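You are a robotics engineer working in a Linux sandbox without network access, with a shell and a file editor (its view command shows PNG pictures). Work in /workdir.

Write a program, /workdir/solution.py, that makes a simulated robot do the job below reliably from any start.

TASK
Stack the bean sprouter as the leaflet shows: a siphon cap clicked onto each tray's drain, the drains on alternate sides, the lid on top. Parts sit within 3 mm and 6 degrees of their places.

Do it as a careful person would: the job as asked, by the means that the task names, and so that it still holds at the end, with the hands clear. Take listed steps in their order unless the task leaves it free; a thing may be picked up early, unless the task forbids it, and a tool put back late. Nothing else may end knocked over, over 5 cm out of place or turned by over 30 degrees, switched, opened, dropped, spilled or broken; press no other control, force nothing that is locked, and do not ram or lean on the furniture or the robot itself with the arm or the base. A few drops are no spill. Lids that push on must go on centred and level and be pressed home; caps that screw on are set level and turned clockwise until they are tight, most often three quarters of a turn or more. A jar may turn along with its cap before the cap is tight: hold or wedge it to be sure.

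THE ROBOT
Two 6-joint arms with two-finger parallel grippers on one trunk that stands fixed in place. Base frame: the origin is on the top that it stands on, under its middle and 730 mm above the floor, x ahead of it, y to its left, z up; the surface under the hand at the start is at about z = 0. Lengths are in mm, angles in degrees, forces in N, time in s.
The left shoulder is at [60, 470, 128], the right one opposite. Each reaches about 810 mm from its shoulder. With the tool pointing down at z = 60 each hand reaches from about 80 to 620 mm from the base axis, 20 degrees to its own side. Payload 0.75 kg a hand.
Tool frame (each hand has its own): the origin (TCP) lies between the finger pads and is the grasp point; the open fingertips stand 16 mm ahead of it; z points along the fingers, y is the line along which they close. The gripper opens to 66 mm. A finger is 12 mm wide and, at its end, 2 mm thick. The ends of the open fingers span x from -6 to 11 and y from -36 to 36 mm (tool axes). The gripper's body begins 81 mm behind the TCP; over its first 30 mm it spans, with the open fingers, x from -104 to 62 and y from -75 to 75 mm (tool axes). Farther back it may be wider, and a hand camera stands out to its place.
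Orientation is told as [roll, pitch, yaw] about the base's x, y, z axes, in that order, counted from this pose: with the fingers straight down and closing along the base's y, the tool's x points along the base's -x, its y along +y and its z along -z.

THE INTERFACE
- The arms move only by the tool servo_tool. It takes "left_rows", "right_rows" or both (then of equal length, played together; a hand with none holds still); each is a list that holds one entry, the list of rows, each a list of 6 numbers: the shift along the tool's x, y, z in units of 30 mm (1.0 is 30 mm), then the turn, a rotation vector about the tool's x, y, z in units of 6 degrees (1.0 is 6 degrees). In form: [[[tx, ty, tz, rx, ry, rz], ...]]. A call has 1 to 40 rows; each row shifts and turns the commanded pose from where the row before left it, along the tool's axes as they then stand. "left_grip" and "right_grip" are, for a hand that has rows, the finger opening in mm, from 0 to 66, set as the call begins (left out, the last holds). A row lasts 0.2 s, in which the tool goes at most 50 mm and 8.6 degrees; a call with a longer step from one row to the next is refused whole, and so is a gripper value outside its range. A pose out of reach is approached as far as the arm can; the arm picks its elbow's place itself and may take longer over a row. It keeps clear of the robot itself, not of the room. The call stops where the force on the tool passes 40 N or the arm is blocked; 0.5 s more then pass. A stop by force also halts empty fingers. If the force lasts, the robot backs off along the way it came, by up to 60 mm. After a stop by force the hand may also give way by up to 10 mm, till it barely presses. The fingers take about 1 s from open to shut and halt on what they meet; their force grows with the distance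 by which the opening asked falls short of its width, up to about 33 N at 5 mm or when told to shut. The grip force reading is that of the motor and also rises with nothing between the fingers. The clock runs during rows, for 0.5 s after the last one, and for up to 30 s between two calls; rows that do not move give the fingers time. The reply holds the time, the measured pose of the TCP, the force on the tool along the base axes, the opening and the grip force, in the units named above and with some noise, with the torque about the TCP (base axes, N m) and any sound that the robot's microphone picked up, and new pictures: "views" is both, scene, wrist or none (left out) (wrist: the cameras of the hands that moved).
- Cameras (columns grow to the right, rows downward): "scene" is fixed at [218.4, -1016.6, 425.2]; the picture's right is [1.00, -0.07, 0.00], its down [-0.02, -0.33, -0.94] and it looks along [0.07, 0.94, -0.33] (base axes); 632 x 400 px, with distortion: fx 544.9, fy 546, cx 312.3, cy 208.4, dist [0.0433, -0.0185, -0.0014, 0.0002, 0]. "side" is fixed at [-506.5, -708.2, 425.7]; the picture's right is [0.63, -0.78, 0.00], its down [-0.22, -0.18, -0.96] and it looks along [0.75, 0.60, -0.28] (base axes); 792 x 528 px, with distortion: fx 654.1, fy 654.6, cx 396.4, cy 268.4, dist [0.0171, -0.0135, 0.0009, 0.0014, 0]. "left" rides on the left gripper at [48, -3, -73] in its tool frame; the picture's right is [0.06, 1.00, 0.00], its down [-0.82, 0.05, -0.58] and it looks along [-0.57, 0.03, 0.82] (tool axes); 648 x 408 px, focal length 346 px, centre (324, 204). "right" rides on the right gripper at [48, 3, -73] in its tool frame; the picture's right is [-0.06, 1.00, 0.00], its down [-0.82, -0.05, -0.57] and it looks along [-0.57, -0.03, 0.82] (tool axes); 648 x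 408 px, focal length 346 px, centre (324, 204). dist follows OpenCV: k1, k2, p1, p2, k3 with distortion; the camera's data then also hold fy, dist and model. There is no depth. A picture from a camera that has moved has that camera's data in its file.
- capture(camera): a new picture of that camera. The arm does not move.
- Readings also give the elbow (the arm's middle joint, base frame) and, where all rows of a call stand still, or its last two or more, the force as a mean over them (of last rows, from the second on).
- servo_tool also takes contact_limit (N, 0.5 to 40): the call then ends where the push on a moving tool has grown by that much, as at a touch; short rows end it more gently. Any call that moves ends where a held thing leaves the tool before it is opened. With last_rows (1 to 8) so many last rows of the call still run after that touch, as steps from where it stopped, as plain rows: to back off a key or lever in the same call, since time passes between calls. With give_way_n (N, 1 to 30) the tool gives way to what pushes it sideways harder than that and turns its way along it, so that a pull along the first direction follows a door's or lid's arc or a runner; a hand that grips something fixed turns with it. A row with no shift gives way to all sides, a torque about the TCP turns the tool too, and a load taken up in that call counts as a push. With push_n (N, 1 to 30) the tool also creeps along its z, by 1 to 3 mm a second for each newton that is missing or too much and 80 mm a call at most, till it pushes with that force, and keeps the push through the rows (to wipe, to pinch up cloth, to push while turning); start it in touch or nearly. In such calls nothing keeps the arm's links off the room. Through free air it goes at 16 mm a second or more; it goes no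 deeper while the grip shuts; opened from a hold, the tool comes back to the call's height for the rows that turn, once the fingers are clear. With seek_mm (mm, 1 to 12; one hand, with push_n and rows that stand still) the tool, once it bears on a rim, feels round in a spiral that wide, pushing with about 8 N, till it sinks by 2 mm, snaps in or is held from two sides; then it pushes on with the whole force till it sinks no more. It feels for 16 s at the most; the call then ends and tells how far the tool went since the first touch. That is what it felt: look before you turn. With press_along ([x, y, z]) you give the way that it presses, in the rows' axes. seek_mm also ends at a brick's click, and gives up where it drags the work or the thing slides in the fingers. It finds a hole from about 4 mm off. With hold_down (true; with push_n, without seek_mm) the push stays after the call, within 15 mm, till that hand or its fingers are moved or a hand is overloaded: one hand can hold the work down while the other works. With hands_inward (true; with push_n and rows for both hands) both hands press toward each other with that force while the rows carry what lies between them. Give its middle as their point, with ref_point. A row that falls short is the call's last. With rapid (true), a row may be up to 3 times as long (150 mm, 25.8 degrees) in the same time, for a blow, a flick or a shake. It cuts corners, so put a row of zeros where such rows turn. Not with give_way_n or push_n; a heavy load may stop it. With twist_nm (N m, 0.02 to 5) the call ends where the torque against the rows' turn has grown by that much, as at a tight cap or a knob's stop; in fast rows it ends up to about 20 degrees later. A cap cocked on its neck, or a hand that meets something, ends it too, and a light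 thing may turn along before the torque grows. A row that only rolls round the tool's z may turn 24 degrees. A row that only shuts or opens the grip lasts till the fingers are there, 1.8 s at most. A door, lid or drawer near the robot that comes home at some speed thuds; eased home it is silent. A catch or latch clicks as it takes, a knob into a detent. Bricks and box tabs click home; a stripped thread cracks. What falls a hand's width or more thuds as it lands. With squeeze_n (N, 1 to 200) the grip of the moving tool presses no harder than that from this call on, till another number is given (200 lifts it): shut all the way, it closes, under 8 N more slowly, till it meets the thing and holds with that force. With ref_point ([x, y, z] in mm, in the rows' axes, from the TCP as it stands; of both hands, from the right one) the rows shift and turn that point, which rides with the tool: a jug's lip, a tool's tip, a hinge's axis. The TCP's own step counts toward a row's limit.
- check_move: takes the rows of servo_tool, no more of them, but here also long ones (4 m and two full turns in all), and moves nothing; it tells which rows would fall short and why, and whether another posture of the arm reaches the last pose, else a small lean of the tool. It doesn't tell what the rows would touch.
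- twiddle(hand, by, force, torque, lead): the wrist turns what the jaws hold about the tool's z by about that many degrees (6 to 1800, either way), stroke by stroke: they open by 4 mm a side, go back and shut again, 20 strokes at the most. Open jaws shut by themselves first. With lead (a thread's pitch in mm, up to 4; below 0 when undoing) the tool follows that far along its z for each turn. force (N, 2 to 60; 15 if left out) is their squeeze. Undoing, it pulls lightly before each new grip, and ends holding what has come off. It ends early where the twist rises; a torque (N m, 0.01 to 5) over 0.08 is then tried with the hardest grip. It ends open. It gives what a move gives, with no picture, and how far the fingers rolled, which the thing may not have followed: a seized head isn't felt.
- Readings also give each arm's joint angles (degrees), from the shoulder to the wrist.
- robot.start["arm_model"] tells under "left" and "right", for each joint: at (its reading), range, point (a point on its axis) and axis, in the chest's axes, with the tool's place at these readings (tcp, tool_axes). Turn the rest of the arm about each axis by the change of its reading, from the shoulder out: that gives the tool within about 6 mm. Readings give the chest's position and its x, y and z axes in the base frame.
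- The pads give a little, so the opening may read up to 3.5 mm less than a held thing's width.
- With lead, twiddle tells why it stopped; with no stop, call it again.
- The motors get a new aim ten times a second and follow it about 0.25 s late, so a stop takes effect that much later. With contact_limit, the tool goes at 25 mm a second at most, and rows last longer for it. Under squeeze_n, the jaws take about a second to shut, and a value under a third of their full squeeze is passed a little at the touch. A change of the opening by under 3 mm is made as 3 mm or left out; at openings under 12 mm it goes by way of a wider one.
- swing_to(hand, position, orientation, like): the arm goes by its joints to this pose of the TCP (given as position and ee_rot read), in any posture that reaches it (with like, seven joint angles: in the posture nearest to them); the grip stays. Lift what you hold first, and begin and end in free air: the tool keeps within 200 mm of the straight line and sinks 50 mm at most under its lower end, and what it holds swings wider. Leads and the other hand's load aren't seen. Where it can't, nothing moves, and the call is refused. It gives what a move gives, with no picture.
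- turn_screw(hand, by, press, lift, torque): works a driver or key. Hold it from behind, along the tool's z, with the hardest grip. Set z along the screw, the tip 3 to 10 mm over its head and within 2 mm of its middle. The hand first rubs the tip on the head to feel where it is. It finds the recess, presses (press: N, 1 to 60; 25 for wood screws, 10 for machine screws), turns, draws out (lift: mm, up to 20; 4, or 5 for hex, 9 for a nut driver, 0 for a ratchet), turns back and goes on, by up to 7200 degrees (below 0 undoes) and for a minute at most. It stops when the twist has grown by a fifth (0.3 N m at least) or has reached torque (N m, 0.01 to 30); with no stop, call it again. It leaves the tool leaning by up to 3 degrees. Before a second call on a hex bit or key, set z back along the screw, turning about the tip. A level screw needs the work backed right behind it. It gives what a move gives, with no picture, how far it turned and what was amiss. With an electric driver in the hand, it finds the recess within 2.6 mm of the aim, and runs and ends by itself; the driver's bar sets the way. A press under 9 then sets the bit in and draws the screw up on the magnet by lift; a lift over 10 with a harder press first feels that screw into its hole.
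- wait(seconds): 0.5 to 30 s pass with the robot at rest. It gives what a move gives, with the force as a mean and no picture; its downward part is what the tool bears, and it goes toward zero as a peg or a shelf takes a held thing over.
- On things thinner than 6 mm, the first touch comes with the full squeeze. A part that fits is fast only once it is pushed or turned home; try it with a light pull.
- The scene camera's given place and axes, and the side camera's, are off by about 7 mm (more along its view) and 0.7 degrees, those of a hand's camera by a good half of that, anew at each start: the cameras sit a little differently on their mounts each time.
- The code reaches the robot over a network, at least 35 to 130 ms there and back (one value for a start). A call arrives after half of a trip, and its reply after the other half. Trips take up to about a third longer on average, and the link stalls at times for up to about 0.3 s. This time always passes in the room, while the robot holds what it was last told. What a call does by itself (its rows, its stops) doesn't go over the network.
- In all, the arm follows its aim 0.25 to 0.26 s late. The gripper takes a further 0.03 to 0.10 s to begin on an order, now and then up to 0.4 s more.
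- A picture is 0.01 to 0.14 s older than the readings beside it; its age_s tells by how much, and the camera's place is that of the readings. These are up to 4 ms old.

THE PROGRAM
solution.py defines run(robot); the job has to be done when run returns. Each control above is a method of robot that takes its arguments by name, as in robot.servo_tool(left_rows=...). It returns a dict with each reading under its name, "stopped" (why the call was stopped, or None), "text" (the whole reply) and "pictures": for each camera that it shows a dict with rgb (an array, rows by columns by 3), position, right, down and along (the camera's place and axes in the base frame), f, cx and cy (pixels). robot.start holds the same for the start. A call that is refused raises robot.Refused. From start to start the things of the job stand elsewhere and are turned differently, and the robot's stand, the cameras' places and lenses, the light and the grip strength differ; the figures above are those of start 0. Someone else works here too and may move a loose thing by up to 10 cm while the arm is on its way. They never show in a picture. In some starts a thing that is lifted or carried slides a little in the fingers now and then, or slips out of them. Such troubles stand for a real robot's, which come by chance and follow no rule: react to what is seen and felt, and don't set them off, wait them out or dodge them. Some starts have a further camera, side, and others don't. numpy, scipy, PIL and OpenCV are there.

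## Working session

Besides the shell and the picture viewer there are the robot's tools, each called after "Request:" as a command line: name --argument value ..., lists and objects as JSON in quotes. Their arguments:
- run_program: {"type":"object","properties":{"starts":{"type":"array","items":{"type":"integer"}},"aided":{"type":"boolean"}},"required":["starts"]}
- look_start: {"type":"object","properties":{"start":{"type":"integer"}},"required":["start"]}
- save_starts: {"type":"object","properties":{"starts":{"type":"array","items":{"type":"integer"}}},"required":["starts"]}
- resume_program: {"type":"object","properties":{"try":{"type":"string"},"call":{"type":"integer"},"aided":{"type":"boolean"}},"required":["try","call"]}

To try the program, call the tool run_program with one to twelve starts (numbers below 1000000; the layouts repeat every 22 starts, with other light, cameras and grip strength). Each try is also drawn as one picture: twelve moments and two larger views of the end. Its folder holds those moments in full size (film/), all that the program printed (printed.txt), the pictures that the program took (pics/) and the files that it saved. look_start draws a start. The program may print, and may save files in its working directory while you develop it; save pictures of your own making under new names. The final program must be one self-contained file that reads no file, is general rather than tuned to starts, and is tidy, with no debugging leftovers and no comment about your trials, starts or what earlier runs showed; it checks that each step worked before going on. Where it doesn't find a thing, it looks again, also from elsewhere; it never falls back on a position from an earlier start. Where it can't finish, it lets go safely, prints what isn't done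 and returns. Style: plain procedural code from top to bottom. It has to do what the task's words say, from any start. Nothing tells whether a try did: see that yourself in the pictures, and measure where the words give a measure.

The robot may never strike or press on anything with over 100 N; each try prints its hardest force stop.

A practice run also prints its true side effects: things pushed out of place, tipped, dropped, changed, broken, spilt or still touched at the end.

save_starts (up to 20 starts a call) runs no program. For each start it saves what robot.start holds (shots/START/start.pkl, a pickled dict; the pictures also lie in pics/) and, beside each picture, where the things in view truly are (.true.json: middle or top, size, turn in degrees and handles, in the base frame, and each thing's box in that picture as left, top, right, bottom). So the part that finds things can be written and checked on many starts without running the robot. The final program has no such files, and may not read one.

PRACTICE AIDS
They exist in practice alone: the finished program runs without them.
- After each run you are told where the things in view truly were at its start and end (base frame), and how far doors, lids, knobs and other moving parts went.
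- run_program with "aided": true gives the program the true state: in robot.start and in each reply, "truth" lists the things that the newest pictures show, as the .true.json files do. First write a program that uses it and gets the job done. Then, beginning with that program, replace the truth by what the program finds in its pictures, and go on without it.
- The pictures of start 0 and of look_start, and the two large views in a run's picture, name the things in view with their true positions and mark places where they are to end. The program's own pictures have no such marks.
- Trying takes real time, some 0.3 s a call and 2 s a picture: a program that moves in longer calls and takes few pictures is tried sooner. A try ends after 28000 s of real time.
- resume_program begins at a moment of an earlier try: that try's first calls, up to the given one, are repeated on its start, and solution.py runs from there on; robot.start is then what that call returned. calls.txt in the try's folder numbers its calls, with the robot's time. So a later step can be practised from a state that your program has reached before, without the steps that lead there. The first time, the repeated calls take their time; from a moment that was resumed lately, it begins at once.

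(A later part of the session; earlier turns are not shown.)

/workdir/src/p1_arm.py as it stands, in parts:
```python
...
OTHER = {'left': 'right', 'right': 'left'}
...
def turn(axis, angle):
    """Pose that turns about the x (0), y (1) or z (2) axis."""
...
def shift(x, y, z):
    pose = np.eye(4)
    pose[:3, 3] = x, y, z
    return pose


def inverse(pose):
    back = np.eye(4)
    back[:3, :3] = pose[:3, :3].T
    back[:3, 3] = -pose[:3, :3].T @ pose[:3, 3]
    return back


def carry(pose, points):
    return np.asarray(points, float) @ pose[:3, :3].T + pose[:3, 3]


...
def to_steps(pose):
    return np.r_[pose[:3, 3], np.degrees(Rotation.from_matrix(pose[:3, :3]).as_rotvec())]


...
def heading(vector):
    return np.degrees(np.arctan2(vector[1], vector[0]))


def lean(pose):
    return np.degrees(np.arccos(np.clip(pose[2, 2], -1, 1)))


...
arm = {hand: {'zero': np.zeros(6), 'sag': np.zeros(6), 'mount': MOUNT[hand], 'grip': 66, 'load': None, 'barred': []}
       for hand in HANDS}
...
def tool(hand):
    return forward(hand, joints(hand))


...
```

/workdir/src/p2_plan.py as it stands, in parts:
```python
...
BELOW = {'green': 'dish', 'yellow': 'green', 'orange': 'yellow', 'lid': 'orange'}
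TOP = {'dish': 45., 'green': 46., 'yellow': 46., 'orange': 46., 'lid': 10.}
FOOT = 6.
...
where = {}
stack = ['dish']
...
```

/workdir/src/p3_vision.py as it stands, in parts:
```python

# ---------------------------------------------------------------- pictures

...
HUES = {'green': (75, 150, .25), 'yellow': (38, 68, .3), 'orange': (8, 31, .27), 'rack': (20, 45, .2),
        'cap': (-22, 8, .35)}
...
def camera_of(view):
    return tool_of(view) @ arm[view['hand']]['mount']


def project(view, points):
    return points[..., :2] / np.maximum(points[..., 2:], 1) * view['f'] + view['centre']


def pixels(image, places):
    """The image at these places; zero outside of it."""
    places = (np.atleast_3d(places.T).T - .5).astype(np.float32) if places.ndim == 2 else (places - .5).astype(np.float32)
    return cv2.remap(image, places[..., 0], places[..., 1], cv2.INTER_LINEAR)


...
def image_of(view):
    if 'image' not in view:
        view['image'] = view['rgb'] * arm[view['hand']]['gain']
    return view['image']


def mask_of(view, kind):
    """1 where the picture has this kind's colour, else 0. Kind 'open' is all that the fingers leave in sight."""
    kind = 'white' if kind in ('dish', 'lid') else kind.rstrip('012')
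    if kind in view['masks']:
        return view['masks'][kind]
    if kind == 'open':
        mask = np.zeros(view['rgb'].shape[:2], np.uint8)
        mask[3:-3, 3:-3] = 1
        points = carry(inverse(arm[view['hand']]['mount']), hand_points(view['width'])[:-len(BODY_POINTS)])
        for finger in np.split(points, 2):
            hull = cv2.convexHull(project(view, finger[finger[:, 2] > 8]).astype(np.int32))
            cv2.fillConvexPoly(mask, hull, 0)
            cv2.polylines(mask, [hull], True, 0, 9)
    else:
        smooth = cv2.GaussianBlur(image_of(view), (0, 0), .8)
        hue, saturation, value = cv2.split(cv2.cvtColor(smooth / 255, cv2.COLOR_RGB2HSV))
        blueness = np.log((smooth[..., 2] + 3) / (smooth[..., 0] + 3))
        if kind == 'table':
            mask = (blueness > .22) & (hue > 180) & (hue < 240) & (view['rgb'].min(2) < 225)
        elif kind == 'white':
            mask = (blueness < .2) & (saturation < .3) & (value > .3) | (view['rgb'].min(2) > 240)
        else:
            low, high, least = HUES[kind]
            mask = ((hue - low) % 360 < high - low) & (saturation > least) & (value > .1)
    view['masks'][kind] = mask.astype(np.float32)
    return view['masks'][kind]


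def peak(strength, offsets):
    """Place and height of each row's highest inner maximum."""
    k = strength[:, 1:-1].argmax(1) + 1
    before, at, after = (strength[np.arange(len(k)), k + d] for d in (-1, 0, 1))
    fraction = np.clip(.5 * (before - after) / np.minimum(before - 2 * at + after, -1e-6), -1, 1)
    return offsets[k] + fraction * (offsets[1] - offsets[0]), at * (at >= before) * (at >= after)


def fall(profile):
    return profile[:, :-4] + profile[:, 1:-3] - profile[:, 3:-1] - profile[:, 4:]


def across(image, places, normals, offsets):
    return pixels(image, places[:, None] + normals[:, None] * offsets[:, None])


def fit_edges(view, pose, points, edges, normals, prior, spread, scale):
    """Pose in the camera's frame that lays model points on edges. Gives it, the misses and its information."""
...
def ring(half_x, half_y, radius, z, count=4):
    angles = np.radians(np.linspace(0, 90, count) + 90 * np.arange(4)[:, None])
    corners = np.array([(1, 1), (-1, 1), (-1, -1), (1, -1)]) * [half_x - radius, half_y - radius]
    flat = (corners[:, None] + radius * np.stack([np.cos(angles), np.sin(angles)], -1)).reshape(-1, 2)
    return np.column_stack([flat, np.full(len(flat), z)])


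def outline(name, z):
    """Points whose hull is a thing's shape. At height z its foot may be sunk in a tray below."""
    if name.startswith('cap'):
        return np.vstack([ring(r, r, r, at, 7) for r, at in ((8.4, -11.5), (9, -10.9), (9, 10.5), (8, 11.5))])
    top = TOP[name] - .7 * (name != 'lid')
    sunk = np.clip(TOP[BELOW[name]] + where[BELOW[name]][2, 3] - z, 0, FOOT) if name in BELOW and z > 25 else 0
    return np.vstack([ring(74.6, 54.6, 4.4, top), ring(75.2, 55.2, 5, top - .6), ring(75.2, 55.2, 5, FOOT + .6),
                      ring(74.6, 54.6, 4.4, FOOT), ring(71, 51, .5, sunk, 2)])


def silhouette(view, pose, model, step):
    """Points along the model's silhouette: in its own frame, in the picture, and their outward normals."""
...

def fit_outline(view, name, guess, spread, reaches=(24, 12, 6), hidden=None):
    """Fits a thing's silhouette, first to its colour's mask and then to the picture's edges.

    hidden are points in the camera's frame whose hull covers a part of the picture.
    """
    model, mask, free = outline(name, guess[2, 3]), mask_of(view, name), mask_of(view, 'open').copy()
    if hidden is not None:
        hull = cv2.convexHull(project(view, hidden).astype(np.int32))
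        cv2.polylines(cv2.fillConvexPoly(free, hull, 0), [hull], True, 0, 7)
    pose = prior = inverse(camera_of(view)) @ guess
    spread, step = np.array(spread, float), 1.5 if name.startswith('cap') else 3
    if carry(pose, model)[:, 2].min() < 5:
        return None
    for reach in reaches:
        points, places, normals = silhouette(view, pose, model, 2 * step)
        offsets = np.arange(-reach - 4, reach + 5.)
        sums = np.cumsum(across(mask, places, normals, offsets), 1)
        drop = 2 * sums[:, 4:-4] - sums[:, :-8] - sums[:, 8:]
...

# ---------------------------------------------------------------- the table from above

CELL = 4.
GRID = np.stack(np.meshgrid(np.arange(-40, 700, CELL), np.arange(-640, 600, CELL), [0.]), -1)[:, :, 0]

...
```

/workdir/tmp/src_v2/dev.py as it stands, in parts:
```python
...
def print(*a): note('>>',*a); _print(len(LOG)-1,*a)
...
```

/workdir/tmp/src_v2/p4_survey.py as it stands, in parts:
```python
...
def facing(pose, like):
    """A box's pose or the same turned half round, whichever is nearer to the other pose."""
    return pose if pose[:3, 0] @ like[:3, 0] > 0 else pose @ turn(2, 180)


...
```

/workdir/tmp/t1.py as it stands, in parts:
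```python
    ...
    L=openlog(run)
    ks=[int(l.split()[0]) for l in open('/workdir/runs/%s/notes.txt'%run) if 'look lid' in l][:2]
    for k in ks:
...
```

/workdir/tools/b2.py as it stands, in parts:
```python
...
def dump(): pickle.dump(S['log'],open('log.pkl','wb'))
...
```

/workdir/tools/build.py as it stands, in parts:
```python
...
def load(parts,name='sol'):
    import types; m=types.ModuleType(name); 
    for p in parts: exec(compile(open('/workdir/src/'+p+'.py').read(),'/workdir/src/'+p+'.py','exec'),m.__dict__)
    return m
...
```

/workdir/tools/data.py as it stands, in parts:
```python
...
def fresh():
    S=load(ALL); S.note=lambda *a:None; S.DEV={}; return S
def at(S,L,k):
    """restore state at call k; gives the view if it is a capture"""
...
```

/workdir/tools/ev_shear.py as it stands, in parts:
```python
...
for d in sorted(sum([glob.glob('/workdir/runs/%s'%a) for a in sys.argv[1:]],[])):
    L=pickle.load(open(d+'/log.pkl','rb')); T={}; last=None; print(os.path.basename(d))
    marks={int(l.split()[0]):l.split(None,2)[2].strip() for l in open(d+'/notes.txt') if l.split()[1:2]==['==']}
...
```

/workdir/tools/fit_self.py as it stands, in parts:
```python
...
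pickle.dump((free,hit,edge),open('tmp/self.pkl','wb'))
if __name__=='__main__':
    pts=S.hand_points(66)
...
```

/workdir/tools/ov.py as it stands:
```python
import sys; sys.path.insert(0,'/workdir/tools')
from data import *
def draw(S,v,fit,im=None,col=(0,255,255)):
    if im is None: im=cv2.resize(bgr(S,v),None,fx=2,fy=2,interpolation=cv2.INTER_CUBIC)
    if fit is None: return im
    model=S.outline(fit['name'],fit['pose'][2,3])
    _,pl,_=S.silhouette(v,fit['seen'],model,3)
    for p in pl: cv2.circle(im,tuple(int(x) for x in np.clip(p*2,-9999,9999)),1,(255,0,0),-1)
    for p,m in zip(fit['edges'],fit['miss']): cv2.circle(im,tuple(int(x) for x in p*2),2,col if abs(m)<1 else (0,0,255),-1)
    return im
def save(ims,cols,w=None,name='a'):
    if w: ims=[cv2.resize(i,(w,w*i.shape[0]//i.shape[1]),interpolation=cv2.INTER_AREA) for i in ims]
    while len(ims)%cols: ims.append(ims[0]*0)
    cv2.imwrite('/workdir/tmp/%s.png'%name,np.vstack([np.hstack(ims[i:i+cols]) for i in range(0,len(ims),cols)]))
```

View /workdir/tmp/a.png

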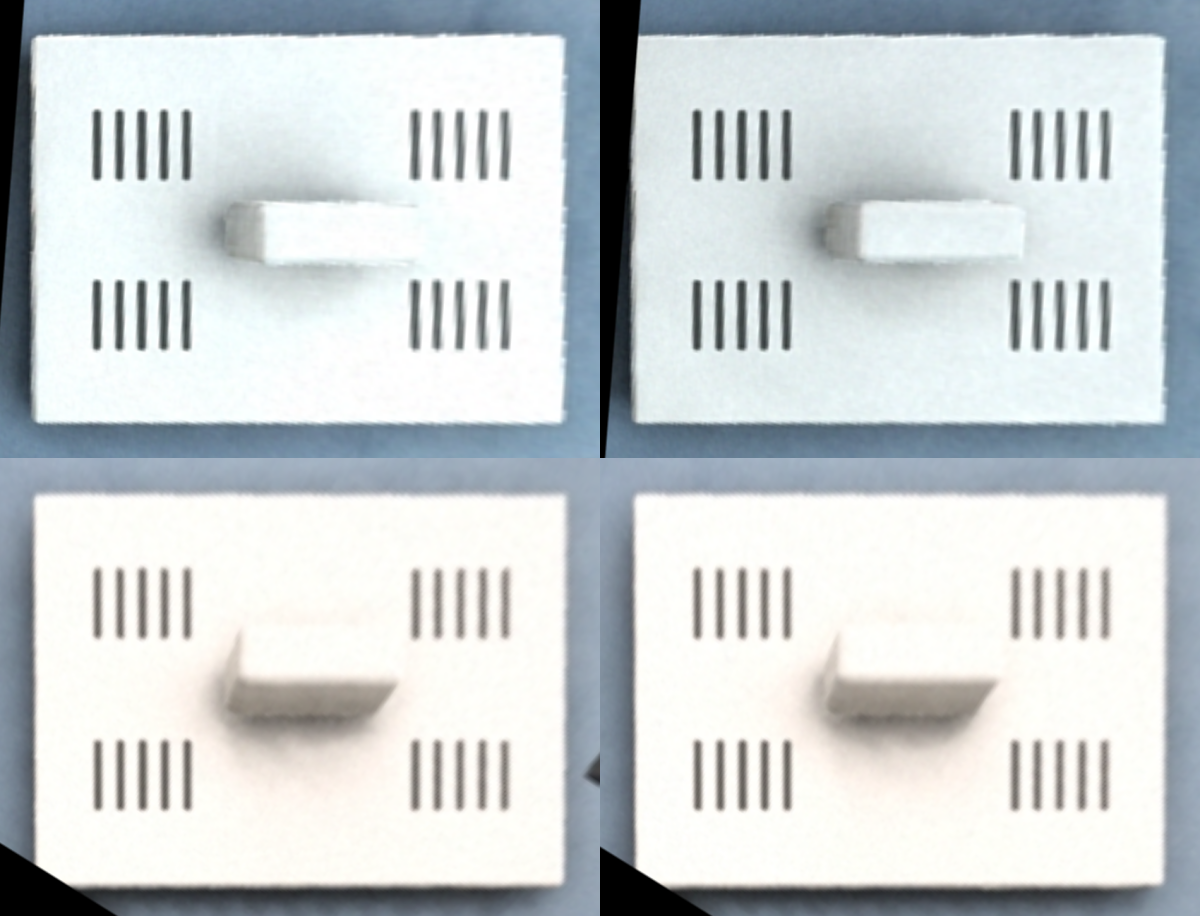

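```bash
cd /workdir; export OMP_NUM_THREADS=1; cp -r src tmp/src_v3; python3 - <<'E'
import re
p='/workdir/src/p3_vision.py'; s=open(p).read()
s=s.replace('''    top = TOP[name] - .7 * (name != 'lid')
''','''    top, corner = (TOP[name], 1) if name == 'lid' else (TOP[name] - .7, 5)
''').replace('''    return np.vstack([ring(74.6, 54.6, 4.4, top), ring(75.2, 55.2, 5, top - .6), ring(75.2, 55.2, 5, FOOT + .6),
                      ring(74.6, 54.6, 4.4, FOOT), ring(71, 51, .5, sunk, 2)])''','''    return np.vstack([ring(74.6, 54.6, corner - .6, top), ring(75.2, 55.2, corner, top - .6),
                      ring(75.2, 55.2, corner, FOOT + .6), ring(74.6, 54.6, corner - .6, FOOT), ring(71, 51, .5, sunk, 2)])''')
s=s.replace('''def fit_outline(view, name, guess, spread, reaches=(24, 12, 6), hidden=None):
    """Fits a thing's silhouette, first to its colour's mask and then to the picture's edges.

    hidden are points in the camera's frame whose hull covers a part of the picture.
    """
    model, mask, free = outline(name, guess[2, 3]), mask_of(view, name), mask_of(view, 'open').copy()
    if hidden is not None:
        hull = cv2.convexHull(project(view, hidden).astype(np.int32))
        cv2.polylines(cv2.fillConvexPoly(free, hull, 0), [hull], True, 0, 7)
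''','''def fit_outline(view, name, guess, spread, reaches=(24, 12, 6)):
    """Fits a thing's silhouette, first to its colour's mask and then to the picture's edges."""
    model, mask, free = outline(name, guess[2, 3]), mask_of(view, name), mask_of(view, 'open')
''')
s=s.replace('''

# ---------------------------------------------------------------- the table from above
''','''

VENTS = np.array([(side * 45 + 6.33 * k, y, TOP['lid']) for side in (-1, 1) for y in (-24.2, 24.2) for k in range(-2, 3)])


def fit_vents(view, guess, spread):
    """Fits the lid by its dark vents, which show against any background."""
    grey, pose = view['rgb'].mean(2).astype(np.float32), inverse(camera_of(view)) @ guess
    prior, dark = pose, cv2.morphologyEx(grey, cv2.MORPH_BLACKHAT, np.ones((9, 9)))

    def darkness(image, half_x, half_y):
        steps = np.stack(np.meshgrid(np.arange(-half_x, half_x + .1, .5), np.arange(-half_y, half_y + .1, .5), [0.]), -1)
        steps = steps.reshape(-1, 3)
        return steps, pixels(image, project(view, carry(pose, VENTS[:, None] + steps)))

    steps, seen = darkness(cv2.GaussianBlur(dark, (0, 0), 4), 24, 24)
    pose = pose @ shift(*steps[np.sqrt(seen).sum(0).argmax()])
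    steps, seen = darkness(cv2.GaussianBlur(dark, (0, 0), 1), 8, 0)
    pose = pose @ shift(*steps[seen.sum(0).argmax()])
    for _ in range(5):
        steps, seen = darkness(grey, 3.5, 13.5)
        rim = np.percentile(seen[:, (np.abs(steps) > [2.7, 12.7, 1]).any(1)], [5, 50], axis=1)
        weight = np.maximum(.92 - seen / (rim[1][:, None] + 1), 0)
        good = (rim[0] > .7 * rim[1]) & (weight.mean(1) > .02)
        if good.sum() < 8:
            return None
        middles = VENTS[good] + weight[good] @ steps / weight[good].sum(1)[:, None]
        places = np.repeat(project(view, carry(pose, middles)), 2, 0)
        pose, miss, _ = fit_edges(view, pose, np.repeat(VENTS[good], 2, 0), places, np.tile(np.eye(2), (good.sum(), 1)),
                                  prior, np.array(spread, float), .5)
    return {'pose': camera_of(view) @ pose, 'match': np.sum(np.abs(miss) < .5) / VENTS[:, :2].size,
            'whole': 1, 'edges': places, 'miss': miss, 'seen': pose, 'name': 'lid'}


# ---------------------------------------------------------------- the table from above
''')
open(p,'w').write(s)
E
cat > tools/ev_obs.py <<'E'
import sys; sys.path.insert(0,'/workdir/tools')
from ov import *
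import os
np.set_printoptions(precision=1)
CACHE='/workdir/tmp/obs.pkl'
def collect(pats):
    out=[]
    for d in sorted(sum([glob.glob('/workdir/runs/%s'%a) for a in pats],[])):
        L=pickle.load(open(d+'/log.pkl','rb')); T={}; last=None
        for k,e in enumerate(L):
            for t in e['r'].get('truth') or []:
                for n in ('dish','green','yellow','orange','lid'):
                    if n in t['name']: T[n]=t
            if e['name']!='capture': last=e; continue
            if e['tag'].split(' ')[0] in('ref','set','after'):
                out.append((os.path.basename(d),k,[{**last,'r':{a:b for a,b in last['r'].items() if a!='pictures'}},e],dict(T)))
    return out
def truepose(S,T,n):
    return S.shift(*np.subtract(T[n]['centre'],[0,0,{'lid':15,'dish':22.5}.get(n,23)-.5]))@S.turn(2,T[n]['yaw'])
def main(S,only=None,verbose=True,draws=None):
    D=pickle.load(open(CACHE,'rb')); res={}; ims=[]
    for run,k,L,T in D:
        kind,name=L[1]['tag'].split(); below=S.BELOW[name]
        if only and name not in only: continue
        v=at(S,L,1); hand=S.OTHER[v['hand']]
        if kind=='ref':
            fit=ref=S.see(v,below,S.where[below],S.REF_SPREAD) if hasattr(S,'see') else S.fit_outline(v,below,S.where[below],(8,8,4,.5,.5,5))
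            reft=truepose(S,T,below); res.setdefault(('ref',name),[]).append(ref['match'] if ref else 0)
            if verbose: print(run,k,'ref',name,ref and '%.2f'%ref['match'],ref and S.to_steps(S.inverse(S.facing(reft,ref['pose']))@ref['pose']))
        else:
            if not ref: continue
            guess=S.where[name] if kind=='after' else S.tool(hand)@S.arm[hand]['held']
            if hasattr(S,'see'): fit=S.see(v,name,guess,S.HELD_SPREAD)
            else: fit=S.fit_vents(v,guess,(6,6,6,3,3,3)) if name=='lid' else S.fit_outline(v,name,guess,(6,6,6,3,3,3),(40,24,12,6))
            if not fit: print(run,k,kind,name,'NONE'); continue
            rt=S.facing(reft,ref['pose']); pt=S.facing(truepose(S,T,name),fit['pose'])
            err=(S.inverse(ref['pose'])@fit['pose'])[:3,3]-(S.inverse(rt)@pt)[:3,3]
            err=ref['pose'][:3,:3]@err; look=S.turn(2,S.heading(ref['pose'][:3,3]-S.camera_of(v)[:3,3]))[:3,:3]; err=err@look
            tl=S.lean(S.inverse(ref['pose'])@fit['pose'])
            res.setdefault((kind,name),[]).append(np.r_[err,tl-T[name]['tilt'],fit['match']])
            if verbose: print('  ',k,kind,name,'%.2f'%fit['match'],err,'tilt %.1f/%d'%(tl,T[name]['tilt']))
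        if draws and (run,k) in draws: ims.append(draw(S,v,fit)[:480,280:1020])
    for key,r in sorted(res.items()):
        r=np.array(r); print(key,len(r),'mean',np.round(r.mean(0),2).tolist(),'sd',np.round(r.std(0),2).tolist(),'min match %.2f'%(r.min() if r.ndim==1 else r[:,-1].min()))
    if ims: save(ims,3,640)
if __name__=='__main__':
    if sys.argv[1]=='collect': pickle.dump(collect(sys.argv[2:]),open(CACHE,'wb'))
    else: main(fresh(),sys.argv[2:],sys.argv[1]=='v')
E
python3 tools/ev_obs.py collect '022_*' '021_*' '020_*'; python3 tools/ev_obs.py v lid;  python3 tools/ev_obs.py q
```

```text
022_start0 390 ref lid 0.46 [-4.2  5.9 -2.3  0.1  0.1  0.3]
022_start0 403 set lid NONE
022_start0 405 set lid NONE
022_start0 407 set lid NONE
022_start0 410 set lid NONE
022_start0 413 set lid NONE
022_start0 423 ref lid 0.50 [-4.6  6.2 -1.8  0.2  0.4  0.6]
   425 set lid 0.62 [-0.1 -0.8  0.4] tilt 2.0/2
   429 set lid 0.68 [ 0.3 -0.7  0. ] tilt 1.2/1
   434 set lid 0.53 [-0.3 -0.5  0.6] tilt 0.6/1
   438 set lid 0.50 [-0.4 -0.4  0.6] tilt 0.8/1
   441 after lid 1.00 [-0.3 -0.4  0.5] tilt 0.8/0
022_start1 392 ref lid 0.51 [-5.8 -1.6 -1.8  0.7  0.4  0.5]
   395 set lid 0.75 [0.3 1.7 1.9] tilt 2.0/2
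   399 set lid 0.75 [0.5 1.5 1.7] tilt 0.6/1
   403 set lid 0.78 [0.9 1.2 1.3] tilt 0.4/1
   407 set lid 0.75 [0.  0.8 1.7] tilt 0.6/0
   410 after lid 0.90 [0.5 0.7 1.6] tilt 1.0/0
022_start5 568 ref lid 0.78 [ 0.4  7.3 -0.6  0.2  0.2 -0.8]
022_start5 581 set lid NONE
022_start5 584 set lid NONE
022_start5 592 ref lid 0.78 [ 0.3  7.2 -0.5  0.1  0.3 -0.7]
022_start5 605 set lid NONE
022_start5 608 set lid NONE
022_start5 616 ref lid 0.77 [ 0.4  7.1 -0.4  0.2  0.1 -0.8]
022_start5 629 set lid NONE
022_start5 632 set lid NONE
022_start5 641 ref lid 0.78 [ 0.3  7.3 -0.4  0.4  0.1 -0.8]
022_start5 654 set lid NONE
022_start5 657 set lid NONE
022_start5 665 ref lid 0.77 [ 0.4  7.3 -0.5  0.2  0.3 -0.8]
022_start5 678 set lid NONE
022_start5 681 set lid NONE
022_start5 689 ref lid 0.79 [ 0.5  7.5 -0.3  0.2  0.3 -0.8]
022_start6 435 ref lid 0.91 [ 0.8 -0.1  0.4  0.1  0.5 -0.3]
   437 set lid 0.60 [ 0.6 -0.1 -0.5] tilt 1.0/0
   441 set lid 0.68 [ 0.1  0.3 -0.1] tilt 1.3/1
   444 set lid 0.68 [ 0.6  0.8 -0.2] tilt 1.9/1
   447 set lid 0.68 [ 0.3  0.9 -0.9] tilt 0.6/1
   450 after lid 0.80 [ 0.1  0.8 -0.3] tilt 0.9/0
022_start7 410 ref lid 0.67 [-4.1  2.1  1.1 -0.4 -0.1  1.1]
   412 set lid 0.50 [ 2.7 -0.6 -1.9] tilt 1.2/1
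   416 set lid 0.50 [ 2.4  0.1 -2.2] tilt 0.5/1
   424 set lid 0.50 [ 2.2 -0.7 -2.6] tilt 1.3/2
   428 set lid 0.50 [ 1.6 -0.3 -1.9] tilt 1.4/2
022_start7 442 set lid NONE
022_start7 445 set lid NONE
022_start7 455 ref lid 0.78 [-4.9  2.1  1.2  0.   1.5  0.4]
   457 set lid 0.68 [ 1.1  1.  -2.3] tilt 1.4/1
   461 set lid 0.50 [ 1.4  0.1 -2. ] tilt 0.7/1
   464 set lid 0.55 [ 1.3  0.8 -3.3] tilt 0.9/2
   468 set lid 0.50 [ 1.8  0.8 -2.5] tilt 1.2/2
   471 after lid 0.85 [ 0.6  0.8 -2.4] tilt 1.1/2
('after', 'lid') 4 mean [0.23, 0.47, -0.14, 0.44, 0.89] sd [0.36, 0.5, 1.47, 0.76, 0.07] min match 0.80
('ref', 'lid') 12 mean 0.71 sd 0.14 min match 0.46
('set', 'lid') 20 mean [0.86, 0.3, -0.61, -0.12, 0.61] sd [0.89, 0.77, 1.6, 0.55, 0.1] min match 0.50Traceback (most recent call last):
  File "/workdir/tools/ev_obs.py", line 48, in <module>
    else: main(fresh(),sys.argv[2:],sys.argv[1]=='v')
          ~~~~^^^^^^^^^^^^^^^^^^^^^^^^^^^^^^^^^^^^^^^
  File "/workdir/tools/ev_obs.py", line 32, in main
    guess=S.where[name] if kind=='after' else S.tool(hand)@S.arm[hand]['held']
                                                           ~~~~~~~~~~~^^^^^^^^
KeyError: 'held'
```

```bash
cd /workdir; export OMP_NUM_THREADS=1; python3 - <<'E'
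p='/workdir/tools/ev_obs.py'; s=open(p).read()
s=s.replace("""            if e['tag'].split(' ')[0] in('ref','set','after'):""","""            kind=e['tag'].split(' ')[0]; holder={'left':'right','right':'left'}[e['args']['camera']]
            if kind=='after' or kind in('ref','set') and e['arm'][holder]['load']==e['tag'].split()[1]:""")
open(p,'w').write(s)
E
python3 tools/ev_obs.py collect '022_*' '021_*' '020_*';  python3 tools/ev_obs.py q
cat > tmp/t1.py <<'E'
import sys; sys.path.insert(0,'/workdir/tools')
from ov import *
S=fresh(); D=pickle.load(open('/workdir/tmp/obs.pkl','rb')); np.set_printoptions(precision=2)
# colour just inside / outside of the fitted outline
rows={}
for run,k,L,T in D:
    kind,name=L[1]['tag'].split(); 
    if kind!='ref': continue
    n=S.BELOW[name]; v=at(S,L,1); fit=S.fit_outline(v,n,S.where[n],(8,8,4,.5,.5,5))
    if not fit: continue
    _,pl,no=S.silhouette(v,fit['seen'],S.outline(n,fit['pose'][2,3]),3)
    ok=S.pixels(S.mask_of(v,'open'),pl)[0]>.9
    sm=cv2.GaussianBlur(S.image_of(v),(0,0),.8); hsv=cv2.cvtColor(sm/255,cv2.COLOR_RGB2HSV)
    I=np.dstack([hsv,v['rgb'].astype(np.float32)])
    ins=np.stack([S.pixels(np.ascontiguousarray(I[...,c]),pl-3*no)[0] for c in range(6)],1)[ok]
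    m=S.pixels(S.mask_of(v,n),pl-3*no)[0][ok]
    rows.setdefault(n,[]).append(np.c_[ins,m])
for n,r in rows.items():
    r=np.vstack(r); print(n,len(r),'inside ok %.2f'%r[:,6].mean())
    for lo,hi in((0,150),(150,200),(200,235),(235,248),(248,256)):
        s=r[(r[:,3:6].max(1)>=lo)&(r[:,3:6].max(1)<hi)]
        if len(s): print('  max',lo,hi,len(s),'ok %.2f'%s[:,6].mean(),'hue',np.percentile(s[:,0],[2,10,50,90,98]).round(),'sat',np.percentile(s[:,1],[2,10,50,90,98]))
E
python3 tmp/t1.py
```

```text
('after', 'green') 13 mean [1.32, 0.33, 0.77, 0.73, 0.93] sd [0.46, 0.69, 0.62, 0.23, 0.05] min match 0.84
('after', 'lid') 4 mean [0.23, 0.47, -0.14, 0.44, 0.89] sd [0.36, 0.5, 1.47, 0.76, 0.07] min match 0.80
('after', 'orange') 6 mean [-1.46, -0.12, 1.46, 0.52, 0.74] sd [0.65, 0.84, 0.78, 0.27, 0.08] min match 0.59
('after', 'yellow') 8 mean [0.31, -0.02, -0.04, 0.27, 0.94] sd [0.26, 0.29, 0.3, 0.14, 0.05] min match 0.82
('ref', 'green') 15 mean 0.89 sd 0.06 min match 0.75
('ref', 'lid') 12 mean 0.71 sd 0.14 min match 0.46
('ref', 'orange') 7 mean 0.77 sd 0.07 min match 0.67
('ref', 'yellow') 8 mean 0.98 sd 0.03 min match 0.91
('set', 'green') 60 mean [1.32, 0.45, 0.99, 0.13, 0.85] sd [0.69, 0.81, 0.71, 0.66, 0.05] min match 0.64
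('set', 'lid') 20 mean [0.86, 0.3, -0.61, -0.12, 0.61] sd [0.89, 0.77, 1.6, 0.55, 0.1] min match 0.50
('set', 'orange') 32 mean [-1.42, -0.24, 1.85, 0.15, 0.7] sd [1.35, 0.82, 1.08, 0.68, 0.09] min match 0.52
('set', 'yellow') 32 mean [0.28, -0.06, -0.21, 0.03, 0.83] sd [0.55, 0.55, 0.53, 0.38, 0.06] min match 0.65
dish 2907 inside ok 0.97
  max 0 150 708 ok 0.88 hue [114. 201. 207. 211. 215.] sat [0.04 0.09 0.14 0.19 0.21]
  max 150 200 864 ok 0.99 hue [ 75. 100. 167. 208. 211.] sat [0.02 0.02 0.03 0.13 0.16]
  max 200 235 873 ok 1.00 hue [ 94. 121. 178. 213. 216.] sat [0.02 0.02 0.04 0.09 0.11]
  max 235 248 183 ok 1.00 hue [133. 148. 203. 214. 217.] sat [0.02 0.02 0.05 0.1  0.11]
  max 248 256 279 ok 1.00 hue [174. 187. 203. 215. 218.] sat [0.04 0.06 0.12 0.15 0.17]
green 1524 inside ok 0.98
  max 0 150 717 ok 0.97 hue [108. 109. 112. 143. 151.] sat [0.29 0.3  0.36 0.41 0.43]
  max 150 200 794 ok 1.00 hue [102. 107. 111. 122. 125.] sat [0.29 0.3  0.35 0.39 0.41]
  max 200 235 13 ok 0.66 hue [110. 110. 114. 126. 127.] sat [0.23 0.23 0.29 0.34 0.34]
yellow 1374 inside ok 0.96
  max 0 150 74 ok 1.00 hue [45. 45. 51. 54. 55.] sat [0.38 0.47 0.5  0.7  0.72]
  max 150 200 668 ok 0.99 hue [46. 48. 50. 55. 56.] sat [0.32 0.35 0.47 0.67 0.71]
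  max 200 235 423 ok 0.99 hue [48. 48. 50. 53. 55.] sat [0.33 0.38 0.52 0.65 0.67]
  max 235 248 63 ok 0.95 hue [51. 51. 55. 58. 68.] sat [0.25 0.35 0.41 0.52 0.53]
  max 248 256 146 ok 0.72 hue [50. 52. 58. 64. 76.] sat [0.21 0.25 0.37 0.49 0.56]
orange 2379 inside ok 0.85
  max 0 150 310 ok 0.94 hue [20. 21. 23. 30. 32.] sat [0.37 0.45 0.55 0.74 0.78]
  max 150 200 1302 ok 0.97 hue [14. 17. 23. 25. 26.] sat [0.27 0.34 0.46 0.71 0.72]
  max 200 235 441 ok 0.91 hue [13. 14. 24. 26. 28.] sat [0.27 0.29 0.68 0.71 0.72]
  max 235 248 33 ok 0.71 hue [22. 24. 29. 33. 37.] sat [0.29 0.32 0.39 0.57 0.6 ]
  max 248 256 293 ok 0.13 hue [27. 30. 35. 43. 49.] sat [0.18 0.24 0.37 0.47 0.55]
```

```bash
cd /workdir; export OMP_NUM_THREADS=1; python3 tools/ev_obs.py v orange; cat > tmp/t1.py <<'E'
import sys; sys.path.insert(0,'/workdir/tools')
from ev_obs import *
main(fresh(),['orange'],False,[('022_start0',294),('022_start0',296),('022_start0',314),('022_start1',286),('022_start1',289),('022_start1',305),('022_start6',347),('022_start6',349),('022_start6',364)])
E
python3 tmp/t1.py >/dev/null
```

```text
021_start0 349 ref orange 0.87 [-2.4  7.9 -2.2  0.2 -0.8  1. ]
   351 set orange 0.82 [ 1.2 -0.5  0.9] tilt 1.7/2
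   355 set orange 0.64 [-0.5 -0.5  1.4] tilt 0.8/1
   362 set orange 0.72 [-0.5 -0.8  1.8] tilt 0.4/1
   366 set orange 0.61 [-1.3 -0.5  1.1] tilt 0.8/1
   369 after orange 0.72 [-0.8 -0.7  1.2] tilt 0.9/0
022_start0 294 ref orange 0.82 [ 4.  -7.1 -1.  -0.4 -0.4  1.1]
   296 set orange 0.74 [-0.5  0.8 -0.5] tilt 0.7/1
   300 set orange 0.72 [-1.7 -0.2  0.8] tilt 0.7/0
   307 set orange 0.52 [-2.9 -1.   3.4] tilt 2.4/0
   311 set orange 0.53 [-1.3 -0.1  1.4] tilt 0.9/1
   314 after orange 0.59 [-1.6 -1.4  1.7] tilt 0.5/0
022_start1 286 ref orange 0.76 [ 8.6 -0.5 -3.   0.1  0.2  0.7]
   288 set orange 0.86 [-1.6  0.4  2.5] tilt 1.4/1
   292 set orange 0.76 [-1.7  0.1  1.4] tilt 0.4/0
   298 set orange 0.80 [-1.6  0.8  1.9] tilt 0.6/0
   302 set orange 0.77 [-2.4  1.   1.7] tilt 0.5/0
   305 after orange 0.84 [-2.3  1.1  1.6] tilt 0.6/0
022_start5 352 ref orange 0.68 [-3.2 -8.4 -2.4  0.2  0.3 -0.5]
   354 set orange 0.72 [-0.  -0.3  3. ] tilt 1.3/1
   358 set orange 0.70 [-2.9 -1.5  3.8] tilt 0.8/0
   363 set orange 0.75 [-0.2  0.3  1.6] tilt 0.5/1
   367 set orange 0.66 [-2.6 -1.1  2.7] tilt 0.4/1
   370 set orange 0.62 [-1.6 -0.1  2.5] tilt 1.6/0
   374 set orange 0.59 [-4.2 -1.   3.3] tilt 0.4/1
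022_start5 399 ref orange 0.67 [-2.  -8.3 -2.2  0.1  0.3 -1.2]
   401 set orange 0.80 [ 0.7 -0.9  2.5] tilt 1.6/2
   405 set orange 0.67 [-0.8 -1.1  3. ] tilt 1.0/0
   409 set orange 0.72 [ 0.5 -0.3  1.6] tilt 0.4/1
   413 set orange 0.73 [-1.9 -1.8  2.4] tilt 0.7/1
   416 set orange 0.68 [-1.2 -1.   2.5] tilt 1.0/0
   420 set orange 0.59 [-2.  -1.5  2.4] tilt 0.2/1
   423 after orange 0.75 [-1.3 -0.6  2.7] tilt 0.8/0
022_start6 347 ref orange 0.74 [-2.9  1.8 -1.1 -0.1  0.  -0.8]
   349 set orange 0.83 [-2.2 -0.2  1.6] tilt 1.2/1
   353 set orange 0.82 [-1.6  0.6  2.3] tilt 0.4/0
   357 set orange 0.77 [-1.8  0.6  1.7] tilt 0.9/1
   361 set orange 0.67 [-2.3  0.2  1.7] tilt 0.0/0
   364 after orange 0.74 [-2.2  0.3  1.5] tilt 0.2/0
022_start7 304 ref orange 0.83 [ 2.9 -2.5 -1.1 -0.4 -0.3  0.4]
   306 set orange 0.71 [ 1.6 -0.6 -0.9] tilt 0.6/1
   310 set orange 0.63 [-2.8  0.8  1.1] tilt 1.4/1
   314 set orange 0.58 [-4.2  1.7  3.2] tilt 1.3/1
   318 set orange 0.69 [-1.3  0.1 -0.4] tilt 1.0/1
   321 after orange 0.80 [-0.6  0.6  0.1] tilt 0.2/0
('after', 'orange') 6 mean [-1.46, -0.12, 1.46, 0.52, 0.74] sd [0.65, 0.84, 0.78, 0.27, 0.08] min match 0.59
('ref', 'orange') 7 mean 0.77 sd 0.07 min match 0.67
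('set', 'orange') 32 mean [-1.42, -0.24, 1.85, 0.15, 0.7] sd [1.35, 0.82, 1.08, 0.68, 0.09] min match 0.52
```

View /workdir/tmp/a.png

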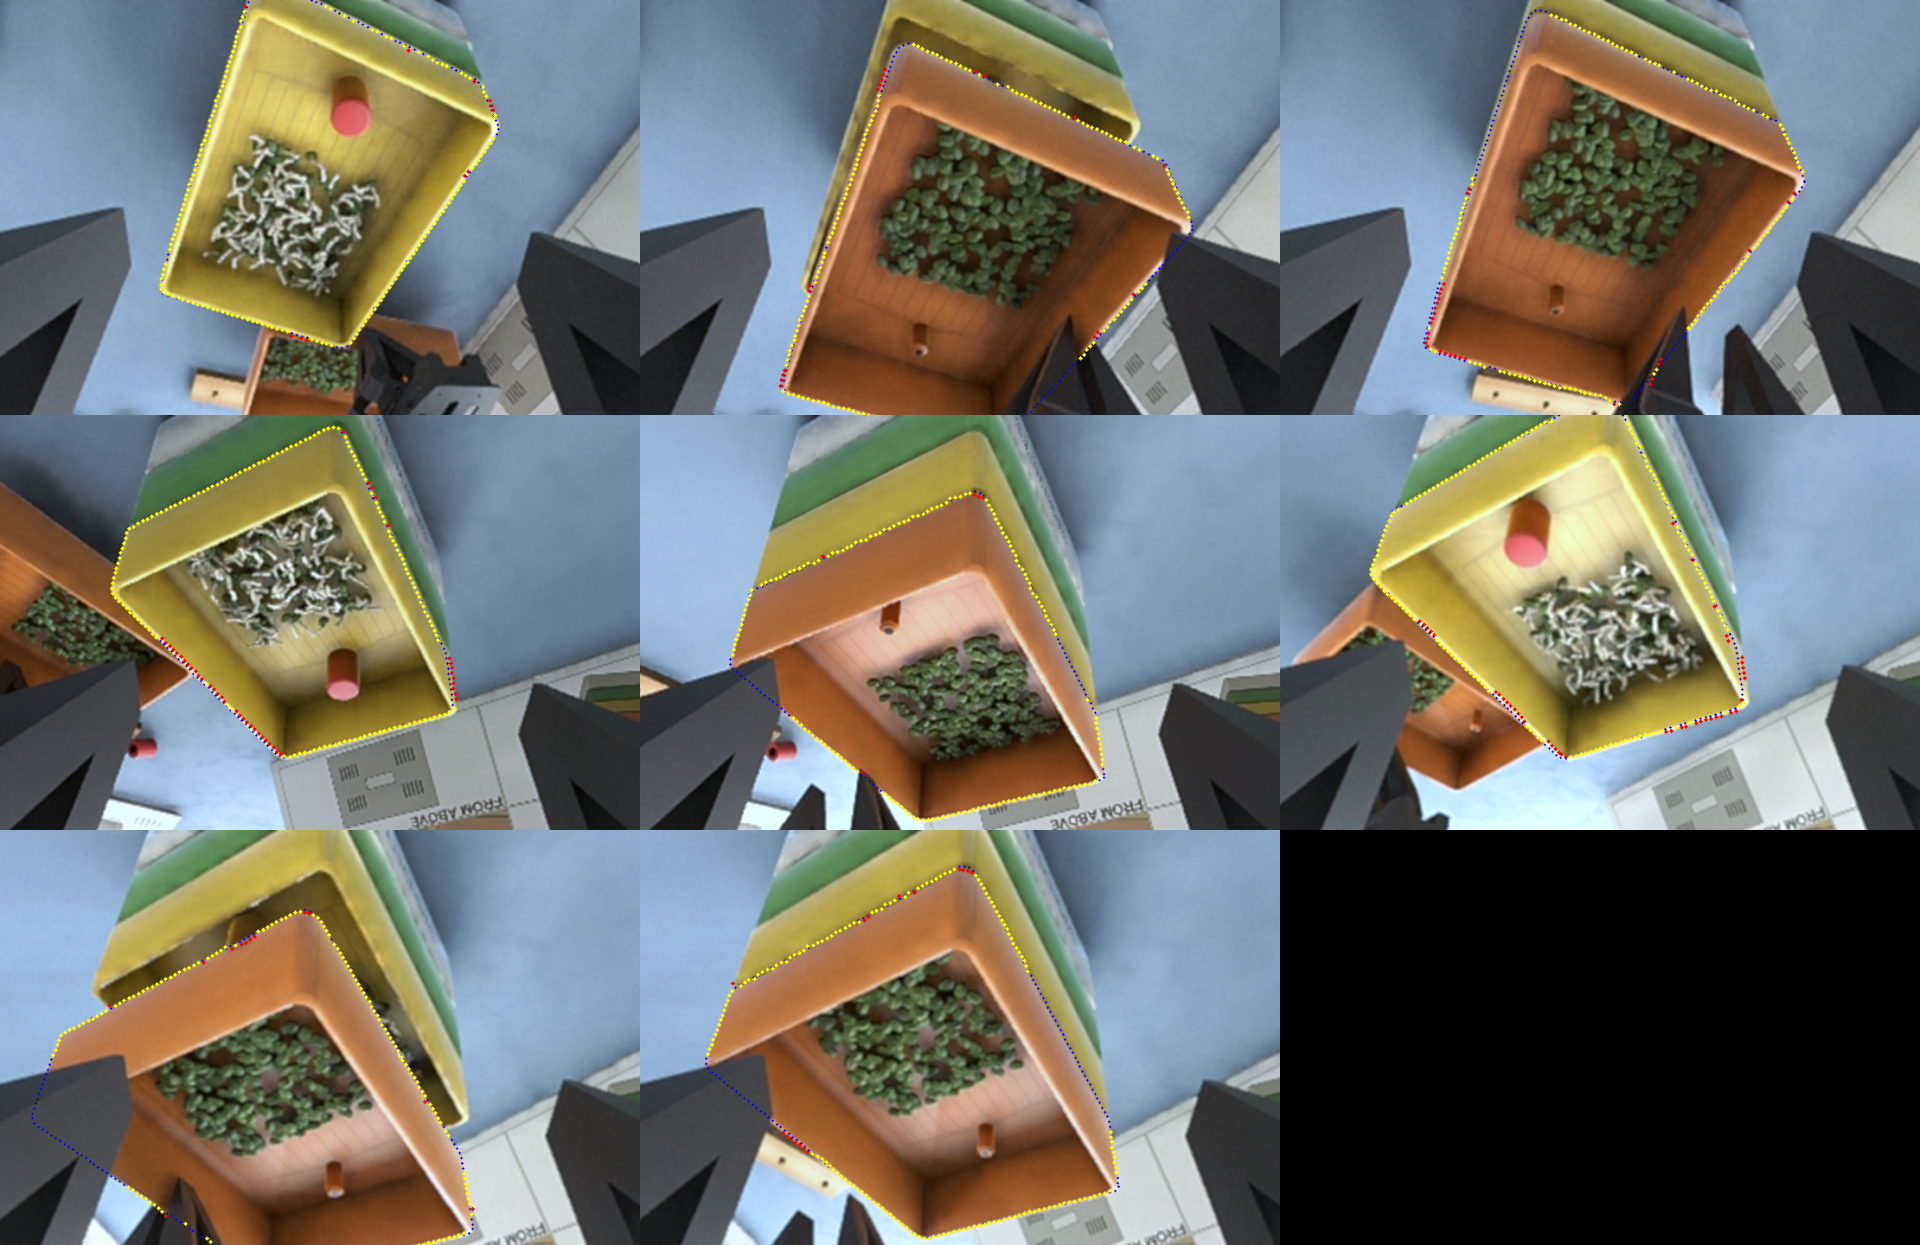

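```bash
cd /workdir; export OMP_NUM_THREADS=1; python3 - <<'E'
p='/workdir/src/p3_vision.py'; s=open(p).read()
s=s.replace("""            low, high, least = HUES[kind]
""","""            low, high, least = HUES[kind]
            if kind in ('orange', 'yellow'):
                glare = cv2.dilate(view['rgb'][..., 0], np.ones((3, 3))) > 245
                hue, saturation = hue - 12 * glare, saturation + .1 * glare
""")
open(p,'w').write(s)
E
cat > tmp/t2.py <<'E'
import sys; sys.path.insert(0,'/workdir/tools')
from ev_obs import *
def variant(S,mode,g,wt,off):
    old=S.edge_offsets
    def eo(view,name,places,normals,reach):
        if name in('dish','lid'): return old(view,name,places,normals,reach)
        offsets=np.arange(-reach-2,reach+2.1,.5)
        pr=S.across(S.image_of(view),places,normals,offsets); pr=255*(np.maximum(pr,0)/255)**g
        d=pr-pr[:,-3:].mean(1)[:,None]; l=d@S.LUMA; t=d-l[...,None]
        if mode=='dist':
            D=np.sqrt(l**2+wt**2*(t**2).sum(2)); o,s=S.peak(S.fall(D),offsets[2:-2])
        elif mode=='grad':
            G=np.sqrt(S.fall(l)**2+wt**2*(S.fall(t)**2).sum(2)); D=np.sqrt(l**2+wt**2*(t**2).sum(2))
            o,s=S.peak(G*(S.fall(D)>0),offsets[2:-2])
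        return o+off,s*2
    S.edge_offsets=eo
for a in [None,('dist',2.2,1,0),('dist',2.2,2,0),('dist',1,1.5,0),('grad',2.2,1,0),('grad',1,1.5,0)]:
    S=fresh(); print(a)
    if a: variant(S,*a)
    main(S,None,False)
E
python3 tmp/t2.py | grep -v "'set'"
```

```text
None
('after', 'green') 13 mean [1.32, 0.33, 0.77, 0.73, 0.93] sd [0.46, 0.69, 0.62, 0.23, 0.05] min match 0.84
('after', 'lid') 4 mean [0.7, 0.47, -0.66, 0.23, 0.89] sd [0.82, 0.61, 1.05, 0.68, 0.07] min match 0.80
('after', 'orange') 6 mean [-1.51, -0.13, 1.54, 0.5, 0.74] sd [0.62, 0.85, 0.8, 0.31, 0.08] min match 0.59
('after', 'yellow') 8 mean [0.19, -0.05, 0.06, 0.3, 0.95] sd [0.21, 0.27, 0.41, 0.17, 0.03] min match 0.88
('ref', 'green') 15 mean 0.89 sd 0.06 min match 0.75
('ref', 'lid') 12 mean 0.77 sd 0.06 min match 0.65
('ref', 'orange') 7 mean 0.78 sd 0.09 min match 0.67
('ref', 'yellow') 8 mean 0.98 sd 0.03 min match 0.91
('dist', 2.2, 1, 0)
('after', 'green') 13 mean [1.6, 0.34, 0.43, 0.78, 0.88] sd [0.78, 0.75, 0.88, 0.31, 0.07] min match 0.68
('after', 'lid') 4 mean [0.5, 0.41, -0.92, 0.34, 0.89] sd [0.88, 0.64, 1.17, 0.34, 0.07] min match 0.80
('after', 'orange') 6 mean [-1.37, -0.31, 0.86, 1.1, 0.61] sd [1.22, 0.73, 1.84, 0.59, 0.12] min match 0.50
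('after', 'yellow') 8 mean [0.12, 0.2, 0.32, 0.34, 0.93] sd [0.68, 0.49, 0.67, 0.27, 0.08] min match 0.74
('ref', 'green') 15 mean 0.89 sd 0.06 min match 0.75
('ref', 'lid') 12 mean 0.73 sd 0.07 min match 0.62
('ref', 'orange') 7 mean 0.84 sd 0.08 min match 0.71
('ref', 'yellow') 8 mean 0.91 sd 0.12 min match 0.65
('dist', 2.2, 2, 0)
('after', 'green') 13 mean [1.65, 0.36, 0.37, 0.72, 0.91] sd [0.74, 0.73, 0.82, 0.35, 0.05] min match 0.75
('after', 'lid') 4 mean [0.42, 0.41, -0.83, 0.32, 0.89] sd [0.91, 0.64, 1.07, 0.3, 0.07] min match 0.80
('after', 'orange') 6 mean [-1.04, -0.26, 0.69, 0.86, 0.66] sd [0.79, 0.77, 1.42, 0.5, 0.1] min match 0.57
('after', 'yellow') 8 mean [0.35, 0.19, 0.26, 0.3, 0.96] sd [0.97, 0.43, 0.68, 0.18, 0.03] min match 0.90
('ref', 'green') 15 mean 0.89 sd 0.06 min match 0.75
('ref', 'lid') 12 mean 0.78 sd 0.06 min match 0.73
('ref', 'orange') 7 mean 0.85 sd 0.07 min match 0.72
('ref', 'yellow') 8 mean 0.91 sd 0.12 min match 0.66
('dist', 1, 1.5, 0)
('after', 'green') 13 mean [1.58, 0.39, 0.49, 0.89, 0.91] sd [0.82, 0.71, 0.97, 0.34, 0.06] min match 0.73
('after', 'lid') 4 mean [0.41, 0.39, -0.62, 0.32, 0.89] sd [0.71, 0.51, 1.24, 0.42, 0.07] min match 0.80
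('after', 'orange') 6 mean [-0.48, -0.18, -0.08, 0.91, 0.68] sd [1.25, 0.83, 1.65, 0.56, 0.12] min match 0.48
('after', 'yellow') 8 mean [-0.37, 0.12, 0.62, 0.19, 0.92] sd [0.35, 0.36, 0.36, 0.1, 0.09] min match 0.72
('ref', 'green') 15 mean 0.89 sd 0.06 min match 0.75
('ref', 'lid') 12 mean 0.77 sd 0.08 min match 0.68
('ref', 'orange') 7 mean 0.79 sd 0.07 min match 0.67
('ref', 'yellow') 8 mean 0.91 sd 0.12 min match 0.65
('grad', 2.2, 1, 0)
('after', 'green') 13 mean [1.5, 0.37, 0.47, 0.8, 0.87] sd [0.78, 0.71, 0.92, 0.32, 0.07] min match 0.69
('after', 'lid') 4 mean [0.36, 0.36, -0.7, 0.42, 0.89] sd [0.81, 0.62, 1.12, 0.45, 0.07] min match 0.80
('after', 'orange') 6 mean [-0.31, -0.34, 0.0, 1.12, 0.66] sd [0.79, 0.83, 1.65, 0.53, 0.1] min match 0.56
('after', 'yellow') 8 mean [0.25, 0.12, 0.23, 0.26, 0.95] sd [0.87, 0.41, 0.6, 0.2, 0.04] min match 0.85
('ref', 'green') 15 mean 0.89 sd 0.06 min match 0.75
('ref', 'lid') 12 mean 0.74 sd 0.09 min match 0.63
('ref', 'orange') 7 mean 0.81 sd 0.09 min match 0.65
('ref', 'yellow') 8 mean 0.9 sd 0.13 min match 0.60
('grad', 1, 1.5, 0)
('after', 'green') 13 mean [1.64, 0.47, 0.35, 0.9, 0.89] sd [1.14, 0.76, 1.35, 0.36, 0.06] min match 0.72
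('after', 'lid') 4 mean [0.27, 0.42, -0.26, 0.21, 0.89] sd [0.68, 0.61, 0.82, 0.71, 0.07] min match 0.80
('after', 'orange') 6 mean [-0.22, -0.33, 0.03, 0.73, 0.75] sd [0.61, 0.57, 0.97, 0.61, 0.11] min match 0.58
('after', 'yellow') 8 mean [-0.52, 0.05, 1.15, 0.48, 0.94] sd [1.01, 0.32, 1.35, 0.47, 0.04] min match 0.84
('ref', 'green') 15 mean 0.89 sd 0.06 min match 0.75
('ref', 'lid') 12 mean 0.8 sd 0.06 min match 0.65
('ref', 'orange') 7 mean 0.81 sd 0.09 min match 0.60
('ref', 'yellow') 8 mean 0.87 sd 0.13 min match 0.60
```

```bash
cd /workdir; export OMP_NUM_THREADS=1; cat > tmp/t1.py <<'E'
import sys; sys.path.insert(0,'/workdir/tools')
from ov import *
S=fresh(); D=pickle.load(open('/workdir/tmp/obs.pkl','rb')); ims=[]
want={('022_start1',286),('022_start0',314),('022_start6',347),('022_start5',423),('022_start7',455),('022_start0',76),('022_start0',90),('022_start7',175)}
for run,k,L,T in D:
    if (run,k) not in want: continue
    kind,name=L[1]['tag'].split(); n=S.BELOW[name] if kind=='ref' else name
    v=at(S,L,1); fit=S.fit_outline(v,n,S.where[n],(8,8,4,.5,.5,5))
    pts,pl,no=S.silhouette(v,fit['seen'],S.outline(n,fit['pose'][2,3]),.4)
    strip=S.across(np.clip(S.image_of(v),0,255),pl,no,np.arange(-8,8.01,1/7)).transpose(1,0,2)[::-1,:,::-1].astype(np.uint8)
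    strip=cv2.resize(strip,(1800,113)).copy(); strip[56,::6]=(0,0,255); strip[-4:]=0
    z=cv2.resize(pts[None,:,2].astype(np.float32),(1800,1))[0]; strip[-4:,z>30]=255
    cv2.putText(strip,'%s %d %s'%(run,k,n),(5,14),0,.5,(255,255,255),1); ims.append(strip)
save(ims,1)
E
python3 tmp/t1.py
```

```text
(no output)
```

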